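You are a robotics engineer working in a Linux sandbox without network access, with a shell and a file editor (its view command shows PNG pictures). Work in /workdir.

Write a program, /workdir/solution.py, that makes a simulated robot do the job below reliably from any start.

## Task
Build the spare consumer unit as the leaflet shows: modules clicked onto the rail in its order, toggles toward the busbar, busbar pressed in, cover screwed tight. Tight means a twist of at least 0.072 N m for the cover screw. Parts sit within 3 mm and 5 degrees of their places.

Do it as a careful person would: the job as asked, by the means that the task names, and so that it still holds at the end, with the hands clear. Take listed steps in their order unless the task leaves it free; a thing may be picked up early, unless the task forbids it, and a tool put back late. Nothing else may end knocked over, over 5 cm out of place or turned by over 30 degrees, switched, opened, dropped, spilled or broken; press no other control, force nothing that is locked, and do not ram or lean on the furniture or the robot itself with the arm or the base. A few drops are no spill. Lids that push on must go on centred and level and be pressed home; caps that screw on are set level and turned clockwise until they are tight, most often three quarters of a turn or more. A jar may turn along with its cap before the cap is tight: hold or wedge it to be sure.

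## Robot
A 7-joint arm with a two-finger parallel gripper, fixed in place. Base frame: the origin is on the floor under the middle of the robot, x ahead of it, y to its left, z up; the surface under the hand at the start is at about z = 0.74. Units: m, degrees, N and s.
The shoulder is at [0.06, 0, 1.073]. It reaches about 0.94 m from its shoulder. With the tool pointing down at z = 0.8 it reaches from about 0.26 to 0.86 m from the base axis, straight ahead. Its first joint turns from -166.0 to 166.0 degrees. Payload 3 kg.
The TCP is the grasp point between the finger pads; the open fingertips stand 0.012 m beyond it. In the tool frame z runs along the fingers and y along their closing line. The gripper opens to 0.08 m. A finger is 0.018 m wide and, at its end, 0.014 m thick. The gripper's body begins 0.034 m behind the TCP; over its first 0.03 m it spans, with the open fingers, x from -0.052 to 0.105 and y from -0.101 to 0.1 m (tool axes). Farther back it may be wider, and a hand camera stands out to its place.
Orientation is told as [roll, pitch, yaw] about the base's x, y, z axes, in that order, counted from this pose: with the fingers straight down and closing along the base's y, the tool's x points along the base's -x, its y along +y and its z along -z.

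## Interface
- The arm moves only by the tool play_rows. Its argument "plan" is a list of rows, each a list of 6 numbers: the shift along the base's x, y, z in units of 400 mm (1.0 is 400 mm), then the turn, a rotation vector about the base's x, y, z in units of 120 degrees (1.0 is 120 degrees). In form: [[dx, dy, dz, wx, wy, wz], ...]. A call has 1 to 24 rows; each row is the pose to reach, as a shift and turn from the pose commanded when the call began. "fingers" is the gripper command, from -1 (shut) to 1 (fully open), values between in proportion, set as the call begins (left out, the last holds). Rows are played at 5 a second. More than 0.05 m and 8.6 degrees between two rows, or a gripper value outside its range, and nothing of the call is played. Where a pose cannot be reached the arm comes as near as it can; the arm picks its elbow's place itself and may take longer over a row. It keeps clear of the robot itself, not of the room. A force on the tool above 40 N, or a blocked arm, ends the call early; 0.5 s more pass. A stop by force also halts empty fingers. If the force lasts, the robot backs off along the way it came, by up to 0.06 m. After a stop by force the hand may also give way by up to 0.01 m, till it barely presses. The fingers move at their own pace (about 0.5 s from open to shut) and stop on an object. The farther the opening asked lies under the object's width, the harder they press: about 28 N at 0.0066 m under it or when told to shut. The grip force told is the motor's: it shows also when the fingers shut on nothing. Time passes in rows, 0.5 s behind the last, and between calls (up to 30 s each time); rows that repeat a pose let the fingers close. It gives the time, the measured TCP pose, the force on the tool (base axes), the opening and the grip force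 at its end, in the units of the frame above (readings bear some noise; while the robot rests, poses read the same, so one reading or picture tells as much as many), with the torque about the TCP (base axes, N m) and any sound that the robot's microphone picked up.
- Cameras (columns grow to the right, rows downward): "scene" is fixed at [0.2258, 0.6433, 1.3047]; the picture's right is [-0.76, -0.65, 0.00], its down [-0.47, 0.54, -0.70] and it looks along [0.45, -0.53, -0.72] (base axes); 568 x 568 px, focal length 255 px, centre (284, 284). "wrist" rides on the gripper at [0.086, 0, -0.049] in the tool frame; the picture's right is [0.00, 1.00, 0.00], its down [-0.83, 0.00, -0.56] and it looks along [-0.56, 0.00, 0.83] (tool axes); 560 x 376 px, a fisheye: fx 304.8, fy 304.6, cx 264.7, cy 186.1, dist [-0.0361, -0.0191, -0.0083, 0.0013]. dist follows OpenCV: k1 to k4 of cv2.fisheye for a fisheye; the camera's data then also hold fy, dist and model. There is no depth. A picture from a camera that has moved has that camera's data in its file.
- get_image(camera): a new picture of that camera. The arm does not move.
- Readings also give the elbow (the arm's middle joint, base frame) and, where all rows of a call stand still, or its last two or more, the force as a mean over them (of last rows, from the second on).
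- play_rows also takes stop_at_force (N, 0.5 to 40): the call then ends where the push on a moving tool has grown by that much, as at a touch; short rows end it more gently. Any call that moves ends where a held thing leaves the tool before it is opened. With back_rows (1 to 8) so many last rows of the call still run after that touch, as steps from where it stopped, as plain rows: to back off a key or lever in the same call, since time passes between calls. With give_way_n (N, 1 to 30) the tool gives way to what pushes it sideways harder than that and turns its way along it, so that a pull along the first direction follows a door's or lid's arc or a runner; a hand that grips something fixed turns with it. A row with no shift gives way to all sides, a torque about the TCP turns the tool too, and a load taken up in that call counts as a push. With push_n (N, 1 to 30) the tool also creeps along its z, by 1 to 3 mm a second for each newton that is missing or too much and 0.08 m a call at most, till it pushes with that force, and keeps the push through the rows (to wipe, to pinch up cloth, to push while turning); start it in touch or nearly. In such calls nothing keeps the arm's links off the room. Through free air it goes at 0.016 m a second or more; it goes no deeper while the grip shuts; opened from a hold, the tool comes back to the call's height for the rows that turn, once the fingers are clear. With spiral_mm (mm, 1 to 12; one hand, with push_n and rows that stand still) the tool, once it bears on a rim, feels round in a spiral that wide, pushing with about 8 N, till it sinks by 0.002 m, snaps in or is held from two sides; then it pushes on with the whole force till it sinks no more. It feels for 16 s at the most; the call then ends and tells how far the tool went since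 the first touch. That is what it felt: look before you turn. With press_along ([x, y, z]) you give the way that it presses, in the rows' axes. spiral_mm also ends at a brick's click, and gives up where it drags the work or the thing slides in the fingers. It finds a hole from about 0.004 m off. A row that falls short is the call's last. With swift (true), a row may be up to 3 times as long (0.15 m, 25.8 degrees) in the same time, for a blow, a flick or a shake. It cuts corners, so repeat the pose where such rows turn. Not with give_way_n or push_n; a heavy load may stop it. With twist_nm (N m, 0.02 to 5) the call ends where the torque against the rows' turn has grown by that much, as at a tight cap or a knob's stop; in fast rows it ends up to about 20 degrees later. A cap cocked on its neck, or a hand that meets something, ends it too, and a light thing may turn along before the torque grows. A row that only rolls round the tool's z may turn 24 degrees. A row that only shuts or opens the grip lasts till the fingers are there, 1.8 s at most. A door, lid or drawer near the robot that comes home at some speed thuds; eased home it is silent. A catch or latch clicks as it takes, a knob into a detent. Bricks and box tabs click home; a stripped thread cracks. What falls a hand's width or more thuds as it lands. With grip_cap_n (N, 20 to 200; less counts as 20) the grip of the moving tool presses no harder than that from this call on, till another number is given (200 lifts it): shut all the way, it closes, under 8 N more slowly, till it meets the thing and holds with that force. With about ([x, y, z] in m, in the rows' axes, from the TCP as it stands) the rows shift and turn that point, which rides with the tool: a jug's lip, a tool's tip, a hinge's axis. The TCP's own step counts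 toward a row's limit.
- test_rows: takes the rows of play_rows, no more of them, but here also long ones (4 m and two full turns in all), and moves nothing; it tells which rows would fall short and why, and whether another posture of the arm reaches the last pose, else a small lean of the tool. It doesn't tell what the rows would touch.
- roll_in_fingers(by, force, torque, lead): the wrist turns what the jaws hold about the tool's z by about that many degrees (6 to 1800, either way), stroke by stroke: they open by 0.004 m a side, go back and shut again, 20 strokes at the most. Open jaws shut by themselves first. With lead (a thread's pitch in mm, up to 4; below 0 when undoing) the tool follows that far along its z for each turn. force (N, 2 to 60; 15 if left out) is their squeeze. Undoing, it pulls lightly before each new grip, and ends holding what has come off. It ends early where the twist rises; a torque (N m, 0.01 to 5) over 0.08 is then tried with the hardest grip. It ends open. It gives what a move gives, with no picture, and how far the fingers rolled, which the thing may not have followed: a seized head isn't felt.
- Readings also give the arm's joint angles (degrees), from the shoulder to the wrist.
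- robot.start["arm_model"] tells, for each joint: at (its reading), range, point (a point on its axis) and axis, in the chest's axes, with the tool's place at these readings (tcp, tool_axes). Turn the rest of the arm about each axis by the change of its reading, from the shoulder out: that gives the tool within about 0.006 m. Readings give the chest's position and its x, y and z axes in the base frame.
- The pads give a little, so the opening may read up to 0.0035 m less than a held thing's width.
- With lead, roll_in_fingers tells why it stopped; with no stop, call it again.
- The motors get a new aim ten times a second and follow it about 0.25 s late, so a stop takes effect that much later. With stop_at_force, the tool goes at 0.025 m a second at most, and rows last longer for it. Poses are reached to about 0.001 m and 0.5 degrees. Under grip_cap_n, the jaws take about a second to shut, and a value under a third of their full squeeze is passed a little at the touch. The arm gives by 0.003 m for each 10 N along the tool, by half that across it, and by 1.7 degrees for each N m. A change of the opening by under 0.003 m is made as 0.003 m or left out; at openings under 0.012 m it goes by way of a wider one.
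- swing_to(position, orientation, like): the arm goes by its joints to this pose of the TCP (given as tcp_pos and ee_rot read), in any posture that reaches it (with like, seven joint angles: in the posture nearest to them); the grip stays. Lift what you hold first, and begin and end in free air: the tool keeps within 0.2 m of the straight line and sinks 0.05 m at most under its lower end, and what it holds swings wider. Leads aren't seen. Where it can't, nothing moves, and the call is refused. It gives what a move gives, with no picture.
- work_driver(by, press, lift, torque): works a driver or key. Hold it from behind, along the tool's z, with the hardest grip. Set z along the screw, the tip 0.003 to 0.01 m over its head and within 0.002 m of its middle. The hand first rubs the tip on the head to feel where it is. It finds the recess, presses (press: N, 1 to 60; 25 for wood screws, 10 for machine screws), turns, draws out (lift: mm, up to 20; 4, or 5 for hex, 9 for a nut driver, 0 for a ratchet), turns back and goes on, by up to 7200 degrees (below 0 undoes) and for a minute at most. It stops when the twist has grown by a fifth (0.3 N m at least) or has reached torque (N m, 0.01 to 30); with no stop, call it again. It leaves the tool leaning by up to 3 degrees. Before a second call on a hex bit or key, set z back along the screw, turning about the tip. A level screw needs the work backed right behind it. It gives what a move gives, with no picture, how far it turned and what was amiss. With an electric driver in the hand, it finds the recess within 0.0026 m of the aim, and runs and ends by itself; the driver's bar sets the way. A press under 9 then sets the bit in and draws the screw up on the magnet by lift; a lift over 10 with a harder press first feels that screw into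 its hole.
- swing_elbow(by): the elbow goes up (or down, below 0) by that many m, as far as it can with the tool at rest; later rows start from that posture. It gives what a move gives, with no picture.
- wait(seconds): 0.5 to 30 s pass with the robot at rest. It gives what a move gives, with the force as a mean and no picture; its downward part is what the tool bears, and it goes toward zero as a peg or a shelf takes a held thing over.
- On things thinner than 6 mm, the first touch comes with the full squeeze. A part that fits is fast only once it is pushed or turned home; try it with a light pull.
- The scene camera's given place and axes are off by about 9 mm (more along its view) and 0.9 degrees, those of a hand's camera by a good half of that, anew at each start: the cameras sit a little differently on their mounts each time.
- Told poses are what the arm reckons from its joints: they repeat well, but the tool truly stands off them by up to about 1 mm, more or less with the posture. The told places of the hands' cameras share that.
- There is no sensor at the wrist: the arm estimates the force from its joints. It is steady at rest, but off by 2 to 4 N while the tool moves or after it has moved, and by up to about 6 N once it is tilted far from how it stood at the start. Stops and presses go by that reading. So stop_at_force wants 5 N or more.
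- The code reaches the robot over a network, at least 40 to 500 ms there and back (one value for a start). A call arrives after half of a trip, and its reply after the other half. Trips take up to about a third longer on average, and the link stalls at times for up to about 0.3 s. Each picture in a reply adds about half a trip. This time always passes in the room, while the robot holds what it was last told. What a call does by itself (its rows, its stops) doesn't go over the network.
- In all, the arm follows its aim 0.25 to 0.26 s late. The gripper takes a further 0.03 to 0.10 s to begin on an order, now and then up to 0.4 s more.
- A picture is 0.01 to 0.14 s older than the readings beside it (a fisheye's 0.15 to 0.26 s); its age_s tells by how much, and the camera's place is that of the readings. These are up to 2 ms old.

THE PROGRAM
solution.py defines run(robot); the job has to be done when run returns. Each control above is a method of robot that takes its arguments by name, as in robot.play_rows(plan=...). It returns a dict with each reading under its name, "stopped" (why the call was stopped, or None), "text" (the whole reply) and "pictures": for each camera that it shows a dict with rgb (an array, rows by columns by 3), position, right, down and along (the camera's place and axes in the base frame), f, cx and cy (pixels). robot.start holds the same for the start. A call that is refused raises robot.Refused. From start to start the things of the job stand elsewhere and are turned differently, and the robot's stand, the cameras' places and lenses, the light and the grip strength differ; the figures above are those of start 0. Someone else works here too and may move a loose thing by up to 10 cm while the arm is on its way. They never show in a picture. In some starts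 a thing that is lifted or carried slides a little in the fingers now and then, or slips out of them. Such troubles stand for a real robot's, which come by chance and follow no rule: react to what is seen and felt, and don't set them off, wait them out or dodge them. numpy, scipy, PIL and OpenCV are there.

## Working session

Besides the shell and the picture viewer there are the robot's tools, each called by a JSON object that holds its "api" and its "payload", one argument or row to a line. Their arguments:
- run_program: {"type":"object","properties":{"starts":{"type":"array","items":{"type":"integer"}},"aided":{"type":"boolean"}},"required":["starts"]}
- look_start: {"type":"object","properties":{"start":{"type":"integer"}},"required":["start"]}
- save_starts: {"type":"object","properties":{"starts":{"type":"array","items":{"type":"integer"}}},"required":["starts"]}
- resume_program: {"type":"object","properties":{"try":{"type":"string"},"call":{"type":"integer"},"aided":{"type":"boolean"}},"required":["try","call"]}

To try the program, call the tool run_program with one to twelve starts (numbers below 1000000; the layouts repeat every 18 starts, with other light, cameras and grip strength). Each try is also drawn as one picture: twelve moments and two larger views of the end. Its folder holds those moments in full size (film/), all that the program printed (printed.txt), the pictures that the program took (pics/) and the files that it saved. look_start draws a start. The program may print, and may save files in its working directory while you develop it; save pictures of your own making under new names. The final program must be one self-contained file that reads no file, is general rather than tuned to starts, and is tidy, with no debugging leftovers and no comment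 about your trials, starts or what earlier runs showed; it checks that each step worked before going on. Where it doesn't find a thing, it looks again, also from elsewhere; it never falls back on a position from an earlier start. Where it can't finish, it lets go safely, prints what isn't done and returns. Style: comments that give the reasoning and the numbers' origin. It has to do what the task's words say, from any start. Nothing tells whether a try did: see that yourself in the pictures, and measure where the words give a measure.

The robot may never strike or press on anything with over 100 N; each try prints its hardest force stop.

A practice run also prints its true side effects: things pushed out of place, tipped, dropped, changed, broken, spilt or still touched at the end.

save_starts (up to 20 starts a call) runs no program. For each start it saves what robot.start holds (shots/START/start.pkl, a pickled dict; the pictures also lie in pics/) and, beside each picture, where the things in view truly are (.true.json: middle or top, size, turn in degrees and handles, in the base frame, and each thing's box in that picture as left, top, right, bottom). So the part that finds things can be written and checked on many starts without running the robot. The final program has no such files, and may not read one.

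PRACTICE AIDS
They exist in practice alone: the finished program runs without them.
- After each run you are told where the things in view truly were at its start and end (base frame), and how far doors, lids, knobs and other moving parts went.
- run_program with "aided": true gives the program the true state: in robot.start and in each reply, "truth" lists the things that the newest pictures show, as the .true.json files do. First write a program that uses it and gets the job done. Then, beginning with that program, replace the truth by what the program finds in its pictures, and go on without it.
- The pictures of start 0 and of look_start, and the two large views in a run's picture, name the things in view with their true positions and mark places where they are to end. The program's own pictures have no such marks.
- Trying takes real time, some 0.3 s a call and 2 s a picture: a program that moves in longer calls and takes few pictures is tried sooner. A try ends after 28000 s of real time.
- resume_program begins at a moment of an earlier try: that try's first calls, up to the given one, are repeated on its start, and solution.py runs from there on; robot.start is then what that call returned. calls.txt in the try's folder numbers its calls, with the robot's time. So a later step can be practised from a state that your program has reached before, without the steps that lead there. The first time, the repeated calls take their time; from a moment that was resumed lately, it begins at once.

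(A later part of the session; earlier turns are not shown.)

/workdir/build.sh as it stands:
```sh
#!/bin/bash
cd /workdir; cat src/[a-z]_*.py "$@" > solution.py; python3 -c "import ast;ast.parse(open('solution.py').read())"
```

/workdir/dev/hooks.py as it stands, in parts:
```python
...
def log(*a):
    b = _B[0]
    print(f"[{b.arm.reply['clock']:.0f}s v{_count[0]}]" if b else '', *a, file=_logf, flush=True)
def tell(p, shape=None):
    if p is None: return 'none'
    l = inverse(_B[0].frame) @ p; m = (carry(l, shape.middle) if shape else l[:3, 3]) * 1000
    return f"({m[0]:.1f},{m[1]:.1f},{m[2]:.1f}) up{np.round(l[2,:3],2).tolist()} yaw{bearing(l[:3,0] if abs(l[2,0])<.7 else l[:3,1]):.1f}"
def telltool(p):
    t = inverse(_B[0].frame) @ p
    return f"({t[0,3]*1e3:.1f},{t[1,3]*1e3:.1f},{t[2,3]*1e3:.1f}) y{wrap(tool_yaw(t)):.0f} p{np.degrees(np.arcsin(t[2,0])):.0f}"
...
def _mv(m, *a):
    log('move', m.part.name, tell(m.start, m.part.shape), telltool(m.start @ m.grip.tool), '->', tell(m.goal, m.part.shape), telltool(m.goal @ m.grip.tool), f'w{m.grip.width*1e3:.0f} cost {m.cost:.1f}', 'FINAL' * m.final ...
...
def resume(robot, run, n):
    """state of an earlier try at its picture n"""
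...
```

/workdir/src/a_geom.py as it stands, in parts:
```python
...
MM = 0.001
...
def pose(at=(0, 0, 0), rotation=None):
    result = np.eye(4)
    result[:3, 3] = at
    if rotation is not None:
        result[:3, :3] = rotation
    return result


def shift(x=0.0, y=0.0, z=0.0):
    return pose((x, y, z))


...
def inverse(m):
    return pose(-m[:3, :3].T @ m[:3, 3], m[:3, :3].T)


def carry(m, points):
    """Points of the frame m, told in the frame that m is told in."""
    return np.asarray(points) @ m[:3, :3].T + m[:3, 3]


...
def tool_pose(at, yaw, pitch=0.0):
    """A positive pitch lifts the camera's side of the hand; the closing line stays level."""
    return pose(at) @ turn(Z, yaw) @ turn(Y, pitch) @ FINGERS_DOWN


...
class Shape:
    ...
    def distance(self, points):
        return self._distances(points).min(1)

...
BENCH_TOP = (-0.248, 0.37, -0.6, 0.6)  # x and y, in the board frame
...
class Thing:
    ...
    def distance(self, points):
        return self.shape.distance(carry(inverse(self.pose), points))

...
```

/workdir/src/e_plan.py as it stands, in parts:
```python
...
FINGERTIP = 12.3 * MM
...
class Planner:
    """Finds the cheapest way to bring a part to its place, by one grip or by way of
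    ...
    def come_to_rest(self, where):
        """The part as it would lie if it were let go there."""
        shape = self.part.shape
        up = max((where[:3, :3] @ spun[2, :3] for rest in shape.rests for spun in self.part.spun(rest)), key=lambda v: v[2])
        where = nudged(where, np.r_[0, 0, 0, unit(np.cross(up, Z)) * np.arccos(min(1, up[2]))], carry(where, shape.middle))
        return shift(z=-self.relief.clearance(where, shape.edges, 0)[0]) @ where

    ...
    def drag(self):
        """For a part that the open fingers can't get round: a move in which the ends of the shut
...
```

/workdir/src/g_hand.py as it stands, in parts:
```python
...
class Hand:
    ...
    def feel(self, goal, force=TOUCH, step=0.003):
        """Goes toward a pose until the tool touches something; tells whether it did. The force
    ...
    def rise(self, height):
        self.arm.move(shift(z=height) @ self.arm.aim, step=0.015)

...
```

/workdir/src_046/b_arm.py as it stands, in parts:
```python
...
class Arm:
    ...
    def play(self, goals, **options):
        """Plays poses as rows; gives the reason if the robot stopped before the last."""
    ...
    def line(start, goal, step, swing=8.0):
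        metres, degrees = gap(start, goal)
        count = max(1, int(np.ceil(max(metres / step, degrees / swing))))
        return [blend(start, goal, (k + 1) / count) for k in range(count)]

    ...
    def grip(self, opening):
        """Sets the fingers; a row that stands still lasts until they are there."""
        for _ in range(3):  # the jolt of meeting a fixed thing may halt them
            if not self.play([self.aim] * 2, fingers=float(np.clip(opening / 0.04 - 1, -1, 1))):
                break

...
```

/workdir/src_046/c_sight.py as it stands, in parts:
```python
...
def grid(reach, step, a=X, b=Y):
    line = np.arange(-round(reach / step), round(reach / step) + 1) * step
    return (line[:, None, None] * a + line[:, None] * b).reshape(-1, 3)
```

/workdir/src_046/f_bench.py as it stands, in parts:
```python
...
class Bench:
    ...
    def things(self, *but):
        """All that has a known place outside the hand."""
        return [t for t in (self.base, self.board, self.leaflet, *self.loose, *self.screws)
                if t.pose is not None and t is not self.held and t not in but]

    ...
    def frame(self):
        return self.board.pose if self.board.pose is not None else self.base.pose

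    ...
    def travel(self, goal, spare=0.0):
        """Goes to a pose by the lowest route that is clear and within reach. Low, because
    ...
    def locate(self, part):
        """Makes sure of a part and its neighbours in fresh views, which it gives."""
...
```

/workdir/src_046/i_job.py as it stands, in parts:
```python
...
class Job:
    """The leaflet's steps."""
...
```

```bash
cd /workdir && cat src/i_job.py src/j_run.py; grep -n get_image runs/047_start102/calls.txt | sed -n 20,28p; grep -n get_image runs/047_start98/calls.txt | sed -n 117,124p; grep -n get_image runs/044_start92/calls.txt | sed -n 114,118p
```

```text
# ---------------------------------------------------------------------------- the job

TRIES = 12


class Job:
    """The leaflet's steps."""

    def __init__(self, hand):
        self.hand, self.bench, self.arm = hand, hand.bench, hand.arm
        self.driver, self.miscount = Screwdriver(hand), 0

    def tool(self, x=0.0, y=0.0, z=0.0):
        """The tool's pose that holds the part so many mm off its place."""
        return self.hand.tool_for(self.bench.base.pose @ pose(np.array([x, y, z]) * MM) @ self.bench.held.place)

    def height(self):
        """How many mm over its place the held part is."""
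        return (self.arm.pose[2, 3] - self.tool()[2, 3]) / MM

    def hover(self, *offset):
        """Carries the part over its place, and looks how it sits and where the unit is."""
        self.bench.travel(self.tool(*offset))
        self.bench.align(self.hand.inspect())

    def leave(self):
        """Lets go of a part that is in its place."""
        part = self.bench.held
        self.hand.let_go(self.bench.base.pose @ part.place)
        part.mounted = True

    def attempt(self, step, *arguments):
        """Tries a step until it has worked; after trouble the hand is freed and looks anew."""
        for count in range(1, TRIES + 1):
            try:
                if count > 1:
                    self.recover()
                return step(*arguments)
            except (Trouble, ValueError):  # the latter from a fit or a plan that has nothing to go on
                if count == TRIES:
                    raise

    def recover(self):
        """Ends with empty fingers, well above the bench."""
        hand, arm = self.hand, self.arm
        if self.driver.in_use and hand.holds():
            arm.aim = arm.pose
            self.driver.withdraw(0.025)
            self.driver.put_back()
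        self.driver.in_use = False
        hand.free()

    def rescue(self, screw, coming):
        """A screw that lies where the coming parts would keep the hand out is moved first."""
        hand, bench = self.hand, self.bench

        def cost(things):
            planner = Planner(self.arm.joints, screw, things, bench.frame)
            regular = planner.costs(screw.spun(screw.pose)).min()
            pinch = regular > 4 and planner.pinch()
            return min(regular, pinch.cost) if pinch else regular

        if screw.pose is None:
            try:
                bench.search(screw, bench.at())
            except Lost:  # it may come to light once more parts are gone
                return
        for _ in range(3):
            fixed = [thing for thing in bench.things() if not isinstance(thing, Part) or thing.mounted]
            later = cost(fixed + [part.placed(bench.base.pose @ part.place) for part in coming])
            if later < 4 or later < cost(bench.things(screw)):
                return
            hand.fetch(screw, park=True)

    def clear_base(self, but=None):
        """Takes whatever lies loose in or on the base out of it."""
        for part in self.bench.loose:
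            if part is not but and part.pose is not None and not part.mounted and self.bench.in_base(part):
                self.hand.fetch(part, park=True)

    def mount_next(self):
        """The first of the leaflet's steps up to the cover that isn't done."""
        bench = self.bench
        part = next(part for part in bench.stack if not part.mounted)
        self.clear_base(but=part)
        if not all(earlier.mounted for earlier in bench.stack[:bench.stack.index(part)]):
            return
        if part is bench.cover:
            for screw in bench.screws:
                self.rescue(screw, [part])
            # The cover in the hand will hide the base.
            bench.align(bench.look(bench.base.middle, 0.25, bench.heading + 45, 75))
        if self.hand.fetch(part):
            {bench.busbar: self.mount_busbar, bench.cover: self.mount_cover}.get(part, self.mount_module)(part)

    def mount_module(self, module):
        hand, bench, arm = self.hand, self.bench, self.arm
        # Brushing a neighbour pops it off the rail. So where there is room the module comes down
        # 3 mm beside it, closes up just above the rail's end stops, and tries from the far side inward.
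        later = bench.modules[bench.modules.index(module) + 1:]
        beside, first = (3, 0.4) if not later else (0, 0) if later[0].mounted else (3, 1)
        self.hover(0, beside, 80)
        arm.move(self.tool(0, beside, 78))
        if hand.feel(self.tool(0, beside, 14), step=0.005):
            raise Trouble(f"the {module.name} met something on its way to the rail")
        for x, y in ((0, 0), (0, -0.6), (-1, 0), (1, 0), (0, -1.2), (0, 0.8), (-1, -0.8), (1, -0.8), (-2, 0), (2, 0)):
            arm.settle(self.tool(x + 0.5, first + y, 13))
            hand.feel(self.tool(x + 0.5, first + y, -3), step=0.002)
            if self.height() < 3.5 and hand.press(30):
                return self.leave()
        raise Trouble(f"the {module.name} doesn't click onto the rail")

    def check_catches(self):
        """Counts by ear whether all that has clicked still holds. A module that has popped off
        is pressed on again; one that has left its place counts as loose again."""
        bench = self.bench

        def mounted():
            return [part for part in (*bench.modules, bench.busbar) if part.mounted]

        def missing():
            return len(mounted()) - self.arm.catches - self.miscount

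        if missing() > 0:
            bench.cover.mounted = False
            self.clear_base()
        if missing() > 0 and not bench.busbar.mounted:
            views = [bench.look(bench.base.middle, 0.24, bench.heading + yaw, 62) for yaw in (-30, 40)]
            bench.align(views[-1])
            for module in mounted():
                trial = module.placed(module.pose)
                merit = fit([trial], views, bench.things(module), (6, 4, 3, 2, 1.5))
                metres, degrees = gap(trial.pose, module.pose)
                if metres > 3.5 * MM or degrees > 5 or merit * colour_match(trial, views, bench.things(module)) < 0.15:
                    module.pose, module.mounted = trial.pose, False
        for module in reversed(bench.modules):
            if module.mounted and missing() > 0:
                # Clear of the toggle; the shut fingers are 18 mm wide along the rail.
                self.hand.poke(carry(module.pose, (0.009, 0, 0.068)), bench.heading + 90, 24)
        if bench.busbar.mounted and missing() > 0:
            self.press_busbar()
        self.miscount += missing()

    def press_busbar(self):
        self.hand.poke(carry(self.bench.busbar.pose, BUSBAR.high * Z), self.bench.heading, 35)

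    def mount_busbar(self, busbar):
        hand, arm = self.hand, self.arm
        self.hover(0, 0, 42)
        if hand.feel(self.tool(0, 0, 13), step=0.004):
            raise Trouble("the busbar met something on its way to the modules")
        # The prongs have 0.7 mm to spare in the modules' slot, and are 8.8 mm long.
        for x in (0, -0.8, 0.8, -1.6, 1.6, -2.4, 2.4, -3.2, 3.2):
            arm.settle(self.tool(x, 0, 12))
            hand.feel(self.tool(x, 0, -2), step=0.002)
            if self.height() < 6:
                break
        else:
            raise Trouble("the busbar's prongs don't find their slot")
        snaps = arm.heard["snap"]
        self.leave()
        self.press_busbar()
        if arm.heard["snap"] == snaps:
            busbar.mounted = False
            raise Trouble("the busbar doesn't snap in")

    def mount_cover(self, cover):
        hand, bench, arm = self.hand, self.bench, self.arm
        bench.travel(self.tool(0, 0, 58))
        hand.inspect()
        arm.move(self.tool(0, 0, 56))
        hand.feel(self.tool(0, 0, 10), step=0.004)
        for x, y in spots(2, 2, 0.7):
            arm.settle(self.tool(x, y, max(9, self.height() + 2)))
            hand.feel(self.tool(x, y, -4), step=0.002)
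            if self.height() < 3:
                hand.press(15)
                return self.leave()
        raise Trouble(f"the {cover.name} doesn't go on")

    def peck(self, about, reach, lift):
        """Pecks with the held screw round a spot (mm off its place) till it sinks in; gives where.
        Held by a corner of the fingers, it would be turned aside if it were dragged."""
        hand, arm, level = self.hand, self.arm, self.height()
        # The pads centre it, so it is the less sure along them.
        along = bearing(np.cross(self.tool()[:3, 1] @ self.bench.base.pose[:3, :3], Z))
        for spot in spots(*reach):
            x, y = about + carry(turn(Z, along), (*spot, 0))[:2]
            over, down = (self.tool(x, y, level + z) for z in (lift, -1.6))
            arm.play([shift(z=over[2, 3] - arm.aim[2, 3]) @ arm.aim] * 2 + [over] * 3 + [down] * 2)
            hand.check_hold()
            if self.height() < level - 0.8:
                hand.feel(self.tool(x, y, -4), step=0.002)
                if self.height() < level - 2:
                    return np.array([x, y])
        raise Trouble("the screw doesn't find its hole")

    def insert(self, screw):
        """The cover's hole leaves a screw 0.5 mm, and the post's under it less."""
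        hand, arm = self.hand, self.arm
        hand.fetch(screw)
        self.hover(0, 0, 50)
        arm.move(self.tool(7, 0, 13), step=0.02)
        hand.feel(self.tool(7, 0, 0), step=0.002)
        level = self.height()  # with its tip on the cover: 5 as planned
        if not 2.5 < level < 9:
            raise Trouble("the screw doesn't sit in the fingers as planned")
        spot = self.peck(np.zeros(2), (3.6, 1.5, 0.7), 2.5)
        if self.height() > level - 4.7:  # it stands on the post's rim, 3 mm down
            self.peck(spot, (2.1, 1.1, 0.5), 1.5)
        hand.rise(0.5 * MM)
        self.leave()

    def set_screw(self, screw):
        """Stands a screw in its hole, and looks that it does. It drops until its thread meets
        the post's, with the head's top 8.5 mm over the cover; tight, that is 4 mm."""
        bench = self.bench
        if not screw.mounted:
            self.insert(screw)
        hole = carry(bench.base.pose, (0, screw.place[1, 3], PLATE))
        merit, where, _ = bench.examine(hole + 0.005 * Z)
        where, height = where if merit > screw.least_merit else None, np.inf
        # The pictures tell a screw that has fallen over, but its height only to 6 mm.
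        if where is None or abs(where[2, 2]) > 0.9 and np.linalg.norm((where[:3, 3] - hole)[:2]) < 4 * MM:
            height = 0.0085 + self.hand.touch(hole + 0.0085 * Z, bench.heading + 90)
            self.hand.rise(0.04)
        screw.mounted = bool(0.0025 < height < 0.0115)
        screw.pose = pose(hole + np.clip(height, 0.004, 0.0085) * Z) if screw.mounted else where
        if not screw.mounted:
            raise Trouble("the screw doesn't stand in its hole")

    def tighten(self, screw):
        if not self.driver.in_use:
            if self.bench.driver.home is not None:  # a go that failed may have upset the screw
                self.attempt(self.set_screw, screw)
            self.driver.take()
        self.driver.tighten(screw)

    def return_driver(self):
        """Puts the driver back, and looks that it lies where it lay."""
        for _ in range(3):
            if self.driver.in_use:
                self.driver.put_back()
            self.bench.locate(self.bench.driver)
            if self.driver.is_home():
                return
            self.driver.take()
        raise Trouble("the screwdriver doesn't stay in its place")

    def build(self):
        bench = self.bench
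        self.attempt(bench.get_to_know)
        for screw in bench.screws:
            self.attempt(self.rescue, screw, bench.modules)
        for _ in range(4 * len(bench.stack)):
            if not all(part.mounted for part in bench.stack):
                self.attempt(self.mount_next)
                self.attempt(self.check_catches)
        if not bench.cover.mounted:
            raise Trouble("the parts don't stay in the unit")
        for step, screw in itertools.product((self.set_screw, self.tighten), bench.screws):
            self.attempt(step, screw)
        self.attempt(self.return_driver)

    def give_up(self):
        """Lets go in the usual way if that works, and else on whatever is under the hand."""
        for way in (self.recover, self.hand.free, self.hand.set_down_here):
                return way()
            self.arm.aim = self.arm.pose

    def undone(self):
        bench = self.bench
        return [f"{part.name} not mounted" for part in bench.stack + bench.screws if not part.mounted] \
            + [f"{screw.name} not tight" for screw in bench.screws if screw.mounted and not screw.tight] \
            + ["screwdriver not put back"] * (bench.driver.home is not None and not self.driver.is_home())


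def run(robot):
    job = Job(Hand(Bench(Arm(robot))))
    try:
        job.build()
    except Exception as error:  # whatever it was, the hand must not be left holding a part
        print(f"Gave up: {error}.")
        job.give_up()
    undone = job.undone()
    print("Not done: " + ", ".join(undone) + "." if undone else "The unit is built and both screws are tight.")
61:61 99.3 s get_image
64:64 103.4 s get_image
67:67 109.1 s get_image
70:70 113.2 s get_image
73:73 118.2 s get_image
77:77 123.6 s get_image
82:82 130.0 s get_image
86:86 135.8 s get_image
104:104 158.1 s get_image
667:667 1023.2 s get_image
670:670 1027.4 s get_image
673:673 1031.9 s get_image
676:676 1038.2 s get_image
681:681 1046.8 s get_image
684:684 1051.3 s get_image
687:687 1057.6 s get_image
692:692 1066.1 s get_image
630:630 872.9 s get_image
634:634 880.3 s get_image
643:643 895.4 s get_image
647:647 903.3 s get_image
658:658 919.6 s get_image
```

```bash
cd /workdir && cat > dev/t16.py <<'EOF'


def run(robot):
    arm, b, hand = resume(robot, '047_start102', 23)
    job = Job(hand)
    def ways(self):
        for step in filter(np.any, grid(0.015, 0.015, *self.frame[:3, :2].T)):
            steps = np.outer(range(1, 3), step)
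            place = pose(steps[-1]) @ self.part.pose
            x, y, _ = carry(inverse(self.frame) @ place, self.part.shape.middle)
            if x < BENCH_TOP[0] + 0.05: continue
            if min(t.distance(carry(pose(s) @ self.part.pose, self.part.shape.edges[::3]) + 2 * MM * Z).min() for t in self.others for s in steps) < 0: continue
            yield steps, self.come_to_rest(place)
    Planner.ways_out = ways
    for part in (b.busbar, b.screws[0], b.screws[1]):
        b.locate(part)
        log('BEFORE', part.name, tell(part.pose, part.shape))
        move = Planner(arm.joints, part, b.things(part), b.frame).drag()
        if move is None:
            log('no drag'); continue
        _mv(move)
        hand.drag(move)
        b.locate(part)
        log('AFTER', part.name, tell(part.pose, part.shape))
EOF
./build.sh dev/hooks.py dev/t16.py && echo ok
```

```text
ok
```

{"api": "resume_program", "payload": {
  "try": "047_start102",
  "call": 70
}}

```text
start 102: the program ran to its end; ended at 361 s after 178 calls; force stops 1, the hardest at 40 N; side effects: none; picture: runs/048_start102/film.png
truly, at the start (base frame, m): front cover middle [0.658, -0.038, 0.778], turned -90.0 degrees; main switch middle [0.663, 0.51, 0.79], turned -90.0 degrees; safety switch middle [0.663, 0.58, 0.79], turned -90.0 degrees; forty amp breaker middle [0.533, 0.545, 0.79], turned -90.0 degrees; thirty-two amp breaker middle [0.663, 0.44, 0.79], turned -90.0 degrees; sixteen amp breaker middle [0.533, 0.635, 0.79], turned -90.0 degrees; sixteen amp breaker middle [0.533, 0.445, 0.79], turned -90.0 degrees; six amp breaker middle [0.533, 0.495, 0.79], turned -90.0 degrees; six amp breaker middle [0.663, 0.64, 0.79], turned -90.0 degrees; blank module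 middle [0.533, 0.59, 0.786], turned -90.0 degrees; busbar middle [0.46, 0.289, 0.756], turned -111.0 degrees; cover screw middle [0.488, -0.037, 0.755], turned 160.0 degrees; cross screwdriver middle [0.533, -0.045, 0.767], turned -90.0 degrees; consumer unit board middle [0.598, 0.25, 0.754], turned -90.0 degrees; consumer unit base middle [0.648, 0.25, 0.787], turned -90.0 degrees
truly, at the end (base frame, m): front cover middle [0.658, -0.038, 0.778], turned -90.0 degrees; main switch middle [0.663, 0.51, 0.79], turned -90.0 degrees; safety switch middle [0.663, 0.58, 0.79], turned -90.0 degrees; forty amp breaker middle [0.533, 0.545, 0.79], turned -90.0 degrees; thirty-two amp breaker middle [0.663, 0.44, 0.79], turned -90.0 degrees; sixteen amp breaker middle [0.533, 0.635, 0.79], turned -90.0 degrees; sixteen amp breaker middle [0.533, 0.445, 0.79], turned -90.0 degrees; six amp breaker middle [0.533, 0.495, 0.79], turned -90.0 degrees; six amp breaker middle [0.663, 0.64, 0.79], turned -90.0 degrees; blank module middle [0.533, 0.59, 0.786], turned -90.0 degrees; busbar middle [0.461, 0.29, 0.756], turned -111.0 degrees; cover screw middle [0.484, -0.049, 0.755], turned -54.0 degrees; cross screwdriver middle [0.533, -0.045, 0.767], turned -90.0 degrees; consumer unit board middle [0.598, 0.25, 0.754], turned -90.0 degrees; consumer unit base middle [0.648, 0.25, 0.787], turned -90.0 degrees; consumer unit leaflet middle [0.891, 0.177, 0.873], turned -87.0 degrees
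```

```bash
cd /workdir && cut -c1-220 runs/048_start102/log.txt; tail -n 75 runs/048_start102/calls.txt | head -5
```

```text
[117s v1] BEFORE busbar (-188.0,39.2,4.2) up[-1.0, -0.0, -0.0] yaw-110.9
[117s v1] move busbar (-188.0,39.2,4.2) up[-1.0, -0.0, -0.0] yaw-110.9 (-188.0,39.2,20.7) y90 p0 -> (-188.0,69.2,4.2) up[-1.0, -0.0, 0.0] yaw-110.9 (-188.0,69.2,20.7) y90 p-0 w0 cost 5.6 
[129s v1]   feel True (-188.2,39.0,21.6) y90 p-0 F [0.4 1.5 1.7]
[131s v1]     ! stopped in row 3: the force on the tool passed its limit at 40 N (the readings are from after the stop); the commanded pose is now the measured one F [0.8 0.6 1.3] w 0.0 q [19.7, 26.8, 13.4, 136.0, -19.7,
[132s v1] dragged [-0. 30. -0.] (-188.0,39.2,4.2) up[-1.0, -0.0, -0.0] yaw-110.9 (-187.6,41.7,71.8) y90 p0
[145s v4]   measure screwdriver 3 0.41 (-114.5,-293.9,11.8) up[-0.0, 1.0, 0.05] yaw-178.7
[145s v4]   measure red breaker 3 0.57 (15.4,191.0,37.7) up[0.0, -0.0, 1.0] yaw0.1
[145s v4]   measure blue breaker 3 0.62 (-115.3,195.4,37.6) up[0.0, 0.0, 1.0] yaw0.2
[145s v4]   measure busbar 3 0.55 (-187.3,40.2,4.2) up[-1.0, 0.0, -0.0] yaw-111.0
[145s v4] AFTER busbar (-187.3,40.2,4.2) up[-1.0, 0.0, -0.0] yaw-111.0
[152s v6]   screw 1 0.91 (-114.2,35.8,3.7) up[-0.0, 0.99, 0.16] yaw-51.1
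[156s v7]   screw 2 0.89 (-114.5,36.0,3.7) up[-0.0, 0.99, 0.16] yaw-52.2
[156s v7] BEFORE cover screw (-114.5,36.0,3.7) up[-0.0, 0.99, 0.16] yaw-52.2
[156s v7] move cover screw (-114.5,36.0,3.7) up[-0.0, 0.99, 0.16] yaw-52.2 (-114.5,36.0,21.7) y-180 p0 -> (-114.5,6.0,3.7) up[-0.0, 0.99, 0.16] yaw-52.2 (-114.5,6.0,21.7) y-180 p0 w0 cost 5.6 
[167s v7]   feel True (-114.2,37.0,21.9) y-180 p0 F [-0.4  2.4  3.5]
[172s v7] dragged [  0. -30.   0.] (-114.5,6.0,3.7) up[-0.0, 0.99, 0.16] yaw-52.2 (-114.3,6.6,69.5) y-180 p-0
[181s v9]   screw 1 0.89 (-111.9,19.3,3.7) up[-0.0, 0.99, 0.16] yaw-79.2
[185s v10]   screw 2 0.9 (-112.2,19.4,3.7) up[-0.0, 0.99, 0.16] yaw-79.1
[185s v10] AFTER cover screw (-112.2,19.4,3.7) up[-0.0, 0.99, 0.16] yaw-79.1
[272s v31]   screw 1 0.86 (-159.7,-286.1,3.7) up[0.0, 0.99, 0.16] yaw126.5
[276s v32]   screw 2 0.87 (-159.9,-286.1,3.7) up[0.0, 0.99, 0.16] yaw126.6
[283s v34]   screw 1 0.89 (-160.0,-286.5,3.7) up[0.0, 0.99, 0.16] yaw126.7
[287s v35]   screw 2 0.87 (-160.2,-286.3,3.7) up[0.0, 0.99, 0.16] yaw127.7
[287s v35] BEFORE cover screw (-160.2,-286.3,3.7) up[0.0, 0.99, 0.16] yaw127.7
[287s v35] move cover screw (-160.2,-286.3,3.7) up[0.0, 0.99, 0.16] yaw127.7 (-160.2,-286.3,21.7) y120 p-0 -> (-160.2,-316.3,3.7) up[0.0, 0.99, 0.16] yaw127.7 (-160.2,-316.3,21.7) y120 p-0 w0 cost 5.6 
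[299s v35]   feel True (-159.9,-286.0,21.3) y120 p0 F [2.2 4.3 4. ]
[304s v35] dragged [  0. -30.   0.] (-160.2,-316.3,3.7) up[0.0, 0.99, 0.16] yaw127.7 (-160.4,-316.4,69.0) y120 p0
[312s v37]   screw 1 0.7 (-157.6,-298.8,9.0) up[-0.0, -0.0, -1.0] yaw-0.0
[316s v38]   screw 2 0.58 (-158.0,-298.5,9.0) up[-0.0, -0.0, -1.0] yaw-0.0
[323s v39]   screw 3 0.56 (-157.8,-298.5,9.0) up[-0.0, -0.0, -1.0] yaw-0.0
[346s v45]   screw 1 0.89 (-163.1,-298.8,3.7) up[0.0, 0.99, 0.16] yaw90.9
[350s v46]   screw 2 0.87 (-163.3,-298.6,3.7) up[0.0, 0.99, 0.16] yaw91.0
[356s v48]   screw 1 0.91 (-163.3,-298.4,3.7) up[0.0, 0.99, 0.16] yaw88.9
[360s v49]   screw 2 0.9 (-163.4,-298.3,3.7) up[0.0, 0.99, 0.16] yaw90.4
[360s v49] AFTER cover screw (-163.4,-298.3,3.7) up[0.0, 0.99, 0.16] yaw90.4
174 247.7 s get_image
175 248.1 s test_rows
176 254.2 s play_rows
177 255.4 s play_rows
178 255.4 s get_image
```

View /workdir/runs/048_start102/film.png

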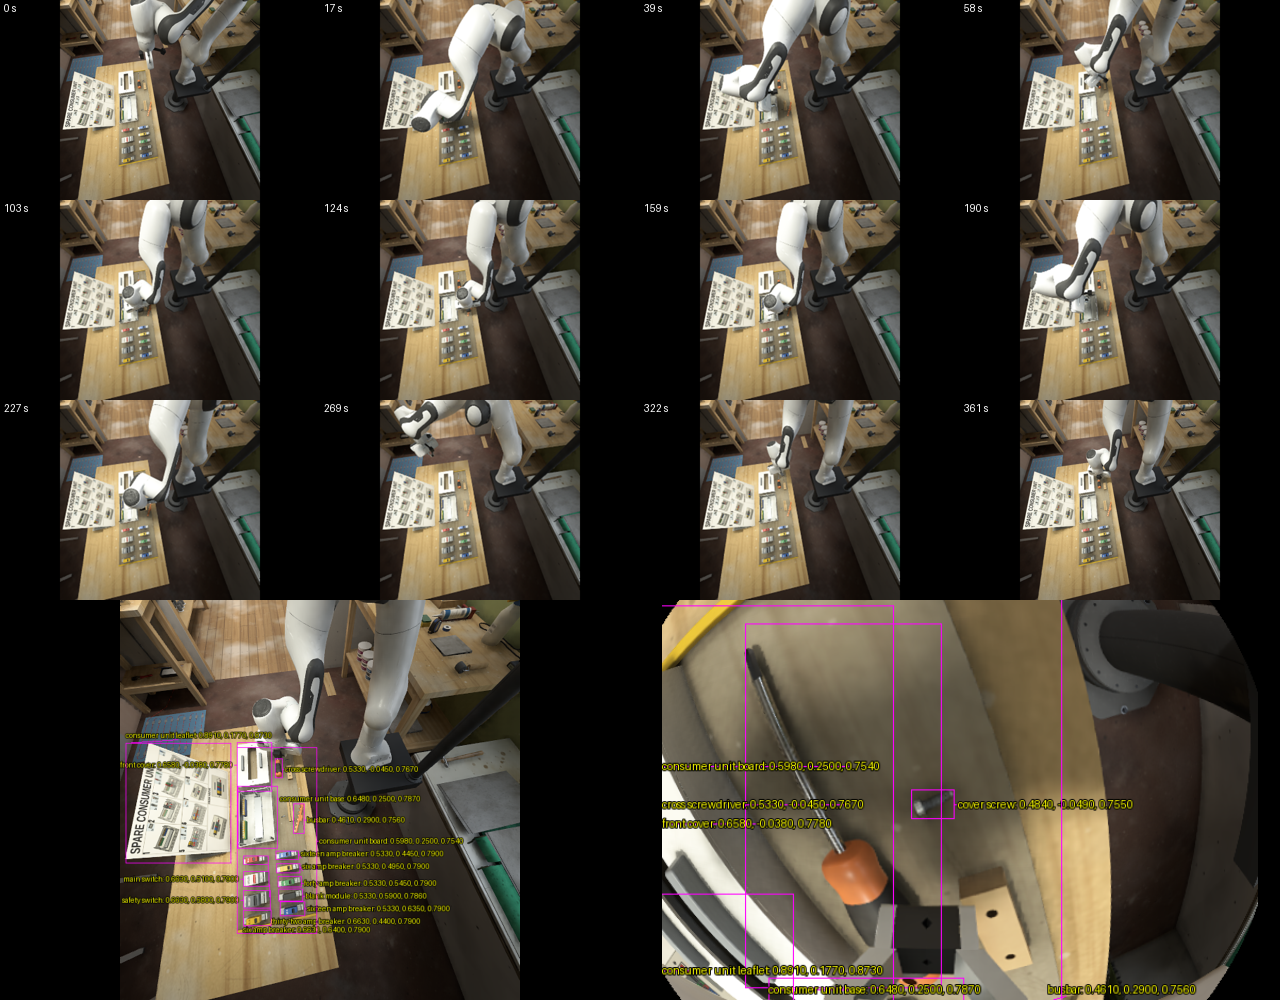

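```bash
cd /workdir && sed -n 1,200p src/b_arm.py | sed -n 60,192p
```

```text
    def _solve(self, goals, swung, freedom):
        q = np.radians(np.add(swung, [[bearing(g[:3, 3] - self.points[0]), 30, 0, 100, 0, 50, self.roll_for(g)]
                                      for g in goals]))
        low, high = np.radians(self.limits).T
        for _ in range(25):
            tools, axes, points = self.forward(q)
            twist = Rotation.from_matrix(goals[:, :3, :3] @ tools[:, :3, :3].transpose(0, 2, 1))
            miss = np.hstack([goals[:, :3, 3] - tools[:, :3, 3], 0.3 * twist.as_rotvec()])
            jacobian = np.concatenate([np.cross(axes, tools[:, None, :3, 3] - points), 0.3 * axes], 2)
            jacobian *= freedom[:, None]
            gram = jacobian.transpose(0, 2, 1) @ jacobian + 3e-4 * np.eye(6)
            step = (jacobian @ np.linalg.solve(gram, miss[..., None]))[..., 0] * freedom
            q = np.clip(q + step / np.maximum(1, np.abs(step).max(1, keepdims=True) / 0.4), low, high)
        ease = np.degrees(np.minimum(q - low, high - q).min(1))
        return np.degrees(q), np.where(np.linalg.norm(miss, axis=1) < 1.5 * MM, ease, -1.0)


class Arm:
    """Moves in straight lines. Rows count from the commanded pose, which the robot doesn't
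    tell: aim keeps track of it, and is set anew from the reading wherever nothing pushes."""

    def __init__(self, robot):
        self.robot = robot
        self.joints = Joints(robot.start)
        self.heard = collections.Counter()
        self._note(robot.start)
        self.aim = self.pose

    def _note(self, reply):
        self.reply = reply
        self.pose = read_pose(reply)
        self.opening = reply["gripper_width"]
        self.force = np.array(reply.get("mean force", reply["force"]), float)
        self.listen(reply)
        return reply

    def listen(self, reply):
        self.heard.update({sound: str(reply.get("heard", "")).count(sound) for sound in ("snap", "pop")})
        return reply

    @property
    def catches(self):
        """How many push fits hold: each snaps as it takes and pops as it lets go."""
        return self.heard["snap"] - self.heard["pop"]

    def _send(self, control, **arguments):
        try:
            return self._note(getattr(self.robot, control)(**arguments))
        except self.robot.Refused as refusal:
            raise NoWay(str(refusal)) from refusal

    def lift_elbow(self):
        self._send("swing_elbow", by=0.3)
        self.aim = self.pose

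    def _rows(self, goals):
        rows, last = [], np.zeros(3)
        for goal in goals:  # a turn that has passed 180 degrees goes on the same way
            near = rotation_between(self.aim, goal)
            last = min(near, near - 2 * np.pi * unit(near), key=lambda v: np.linalg.norm(v - last))
            rows.append([*((goal[:3, 3] - self.aim[:3, 3]) / 0.4), *(np.degrees(last) / 120)])
        return rows

    def reaches(self, goals):
        try:
            return "every row is in reach" in self.listen(self.robot.test_rows(plan=self._rows(goals)))["text"]
        except self.robot.Refused:
            return False

    def play(self, goals, **options):
        """Plays poses as rows; gives the reason if the robot stopped before the last."""
        for first in range(0, len(goals), 24):
            part = goals[first:first + 24]
            stopped = self._send("play_rows", plan=self._rows(part), **options)["stopped"]
            self.aim = self.pose if stopped else part[-1]
            if stopped:
                return stopped
        return None

    @staticmethod
    def line(start, goal, step, swing=8.0):
        metres, degrees = gap(start, goal)
        count = max(1, int(np.ceil(max(metres / step, degrees / swing))))
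        return [blend(start, goal, (k + 1) / count) for k in range(count)]

    def move(self, *goals, step=0.04, swing=8.0, **options):
        """Through free air, by way of the given poses. Anything in the way is trouble."""
        rows = []
        for goal in goals:
            rows += self.line(rows[-1] if rows else self.aim, goal, step, swing)
        stopped = self.play(rows + rows[-1:], **options)
        self.aim = self.pose
        metres, degrees = gap(self.pose, goals[-1])
        if stopped or metres > 5 * MM or degrees > 3:
            raise Trouble(stopped or f"the arm fell {metres / MM:.0f} mm and {degrees:.0f} degrees short")

    def settle(self, goal, **options):
        """A move, with what is left of the arm's 1 mm of tracking error taken out."""
        self.move(goal, **options)
        for _ in range(2):
            metres, degrees = gap(self.pose, goal)
            if metres > 0.35 * MM or degrees > 0.25:
                self.move(goal)

    def grip(self, opening):
        """Sets the fingers; a row that stands still lasts until they are there."""
        for _ in range(3):  # the jolt of meeting a fixed thing may halt them
            if not self.play([self.aim] * 2, fingers=float(np.clip(opening / 0.04 - 1, -1, 1))):
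                break

    def route(self, goal, height, other_way=False, drawn_in=False):
        """Poses that lead up to a height, across, and down to the goal. The hand goes round
        the robot, and turns the way that should keep its last joint inside its range. Far out,
        a leaning hand can't turn; drawn in, it turns upright and within 0.55 m."""
        a, b = first, last = [shift(z=max(0, height - m[2, 3])) @ m for m in (self.aim, goal)]
        if drawn_in:
            a, b = (tool_pose((*(m[:2, 3] * min(1, 0.55 / np.hypot(*m[:2, 3]))), m[2, 3]), tool_yaw(m)) for m in (a, b))
        azimuths = [bearing(m[:3, 3] - self.joints.points[0]) for m in (a, b)]
        spin = (azimuths[1] - azimuths[0]) - (self.joints.roll_for(b) - self.reply["joint angles"][6])
        spin += wrap(tool_yaw(b) - tool_yaw(a) - spin)
        spin -= 360 * np.sign(spin) * other_way
        unspun = pose(b[:3, 3], turn(Z, -spin)[:3, :3] @ b[:3, :3])
        count = max(1, int(np.ceil(max(abs(spin), abs(azimuths[1] - azimuths[0])) / 20)))
        across = []
        for part in np.arange(1, count + 1) / count:
            m = blend(a, unspun, part)
            radius = np.interp(part, (0, 1), [np.hypot(*p[:2, 3]) for p in (a, b)])
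            at = (*(unit(m[:2, 3]) * max(np.hypot(*m[:2, 3]), min(radius, 0.5))), m[2, 3])
            across.append(pose(at, turn(Z, spin * part)[:3, :3] @ m[:3, :3]))
        return [first, a, *across, last, goal] if drawn_in else [first, *across, goal]
```

```bash
cd /workdir && cat > dev/t17.py <<'EOF'


def run(robot):
    arm, b, hand = resume(robot, '047_start102', 23)
    job = Job(hand)
    part = b.busbar
    for n, (way, mode) in enumerate((((0, 1), 'steps'), ((0, -1), 'push5'), ((1, 0), 'push4'))):
        b.locate(part)
        log('BEFORE', mode, part.name, tell(part.pose, part.shape))
        start = tool_pose(part.middle + (FINGERTIP + 0.004) * Z, b.heading + 90)
        slide_ = b.frame[:3, :2] @ way * 0.03
        arm.grip(0)
        b.travel(shift(z=0.03) @ start)
        hand.feel(shift(z=-0.006) @ start, step=0.003)
        if mode == 'steps':
            arm.play([shift(z=-0.001) @ arm.pose] * 3)
            log('pressed', telltool(arm.pose), arm.force)
            for k in range(8):
                arm.play([pose(slide_ / 30) @ arm.aim] * 3)
                log('step', k, telltool(arm.aim), telltool(arm.pose), arm.force)
                if np.linalg.norm(arm.force) > 22: break
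        else:
            for k in range(3):
                arm.play(arm.line(arm.aim, pose(slide_ / 3) @ arm.aim, 0.002), push_n=int(mode[-1]), press_along=[0, 0, -1])
                log('step', k, telltool(arm.aim), telltool(arm.pose), arm.force)
                arm.aim = arm.pose
        arm.aim = arm.pose
        hand.rise(0.05)
    b.locate(part)
    log('AFTER', part.name, tell(part.pose, part.shape))
EOF
./build.sh dev/hooks.py dev/t17.py && echo ok
```

```text
ok
```

{"api": "resume_program", "payload": {
  "try": "047_start102",
  "call": 70
}}

```text
start 102: the program ran to its end; ended at 219 s after 66 calls; force stops 1, the hardest at 43 N; side effects: none; picture: runs/049_start102/film.png
truly, at the start (base frame, m): front cover middle [0.658, -0.038, 0.778], turned -90.0 degrees; main switch middle [0.663, 0.51, 0.79], turned -90.0 degrees; safety switch middle [0.663, 0.58, 0.79], turned -90.0 degrees; forty amp breaker middle [0.533, 0.545, 0.79], turned -90.0 degrees; thirty-two amp breaker middle [0.663, 0.44, 0.79], turned -90.0 degrees; sixteen amp breaker middle [0.533, 0.635, 0.79], turned -90.0 degrees; sixteen amp breaker middle [0.533, 0.445, 0.79], turned -90.0 degrees; six amp breaker middle [0.533, 0.495, 0.79], turned -90.0 degrees; six amp breaker middle [0.663, 0.64, 0.79], turned -90.0 degrees; blank module middle [0.533, 0.59, 0.786], turned -90.0 degrees; busbar middle [0.46, 0.289, 0.756], turned -111.0 degrees; cover screw middle [0.488, -0.037, 0.755], turned 160.0 degrees; cross screwdriver middle [0.533, -0.045, 0.767], turned -90.0 degrees; consumer unit board middle [0.598, 0.25, 0.754], turned -90.0 degrees; consumer unit base middle [0.648, 0.25, 0.787], turned -90.0 degrees
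truly, at the end (base frame, m): front cover middle [0.658, -0.038, 0.778], turned -90.0 degrees; main switch middle [0.663, 0.51, 0.79], turned -90.0 degrees; safety switch middle [0.663, 0.58, 0.79], turned -90.0 degrees; forty amp breaker middle [0.533, 0.545, 0.79], turned -90.0 degrees; thirty-two amp breaker middle [0.663, 0.44, 0.79], turned -90.0 degrees; sixteen amp breaker middle [0.533, 0.635, 0.79], turned -90.0 degrees; sixteen amp breaker middle [0.533, 0.445, 0.79], turned -90.0 degrees; six amp breaker middle [0.533, 0.495, 0.79], turned -90.0 degrees; six amp breaker middle [0.663, 0.64, 0.79], turned -90.0 degrees; blank module middle [0.533, 0.59, 0.786], turned -90.0 degrees; busbar middle [0.463, 0.276, 0.756], turned -111.0 degrees; cover screw middle [0.534, 0.285, 0.755], turned 94.0 degrees; cover screw middle [0.488, -0.037, 0.755], turned 160.0 degrees; consumer unit board middle [0.598, 0.25, 0.754], turned -90.0 degrees; consumer unit base middle [0.648, 0.25, 0.787], turned -90.0 degrees; cross screwdriver middle [0.533, -0.045, 0.767], turned -90.0 degrees
```

```bash
cd /workdir && grep -v measure runs/049_start102/log.txt | cut -c1-260
```

```text
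[116s v1] BEFORE steps busbar (-187.5,38.7,4.2) up[-1.0, 0.0, -0.0] yaw-110.8
[126s v1]   feel True (-187.3,38.5,21.3) y90 p-0 F [0.7 1.7 1.3]
[127s v1] pressed (-187.3,38.5,21.2) y90 p-0 [-0.02  1.35  3.77]
[128s v1] step 0 (-187.3,39.5,20.3) y90 p-0 (-187.0,39.2,21.4) y90 p-0 [ 0.06 -0.39  3.03]
[129s v1] step 1 (-187.3,40.5,20.3) y90 p-0 (-186.8,39.5,21.4) y90 p-0 [ 0.19 -0.71  2.92]
[130s v1] step 2 (-187.3,41.5,20.3) y90 p-0 (-186.8,41.1,21.4) y90 p-0 [ 0.71 -0.35  4.17]
[132s v1] step 3 (-187.3,42.5,20.3) y90 p-0 (-186.9,42.6,21.4) y90 p-0 [ 0.3  -1.71  5.18]
[133s v1] step 4 (-187.3,43.5,20.3) y90 p-0 (-186.7,43.5,21.2) y90 p-0 [ 0.58 -2.98  5.03]
[134s v1] step 5 (-187.3,44.5,20.3) y90 p-0 (-187.2,44.5,21.5) y90 p-0 [ 1.26 -1.86  4.96]
[135s v1] step 6 (-187.3,45.5,20.3) y90 p-0 (-187.0,45.5,21.3) y90 p-0 [ 0.81 -1.43  3.98]
[136s v1] step 7 (-187.3,46.5,20.3) y90 p-0 (-186.7,46.4,21.4) y90 p-0 [ 0.83 -1.84  4.88]
[141s v2] BEFORE push5 busbar (-189.4,40.8,4.2) up[-1.0, 0.0, -0.0] yaw-110.9
[150s v2]   feel True (-189.3,41.8,21.4) y90 p-0 F [0.8 1.2 3. ]
[152s v2] step 0 (-189.9,30.7,21.3) y90 p-0 (-189.3,31.6,21.4) y90 p-0 [0.4 4.4 3. ]
[154s v2] step 1 (-189.3,21.6,21.4) y90 p-0 (-188.9,21.3,21.4) y90 p-0 [0.4 4.4 5.3]
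[156s v2] step 2 (-188.9,11.3,21.4) y90 p-0 (-188.9,11.2,21.4) y90 p-0 [0.2 3.1 4.5]
[160s v3] gone ['busbar']
[177s v8] find busbar 0.48 (-185.0,25.7,4.2) up[-1.0, 0.0, -0.0] yaw-110.8
[177s v8] tumbled busbar 0.49 (-185.0,25.7,4.4) up[1.0, -0.01, -0.03] yaw69.0
[200s v9] BEFORE push4 busbar (-185.0,25.7,4.4) up[1.0, -0.01, -0.03] yaw69.0
[209s v9]   feel True (-184.6,26.1,21.4) y90 p-0 F [-0.7  2.7  2.6]
[211s v9] step 0 (-174.6,26.2,21.4) y90 p-0 (-175.7,25.4,21.8) y90 p0 [-5.3 -1.3  4.7]
[212s v9] step 1 (-165.7,25.4,21.8) y90 p0 (-175.3,25.3,22.1) y90 p0 [-28.   -2.4   6.4]
[214s v9] step 2 (-176.0,25.6,22.4) y90 p0 (-176.0,25.6,22.4) y90 p0 [-4.   1.4  5.6]
[219s v10] AFTER busbar (-184.7,25.9,4.4) up[1.0, -0.01, -0.03] yaw69.2
```

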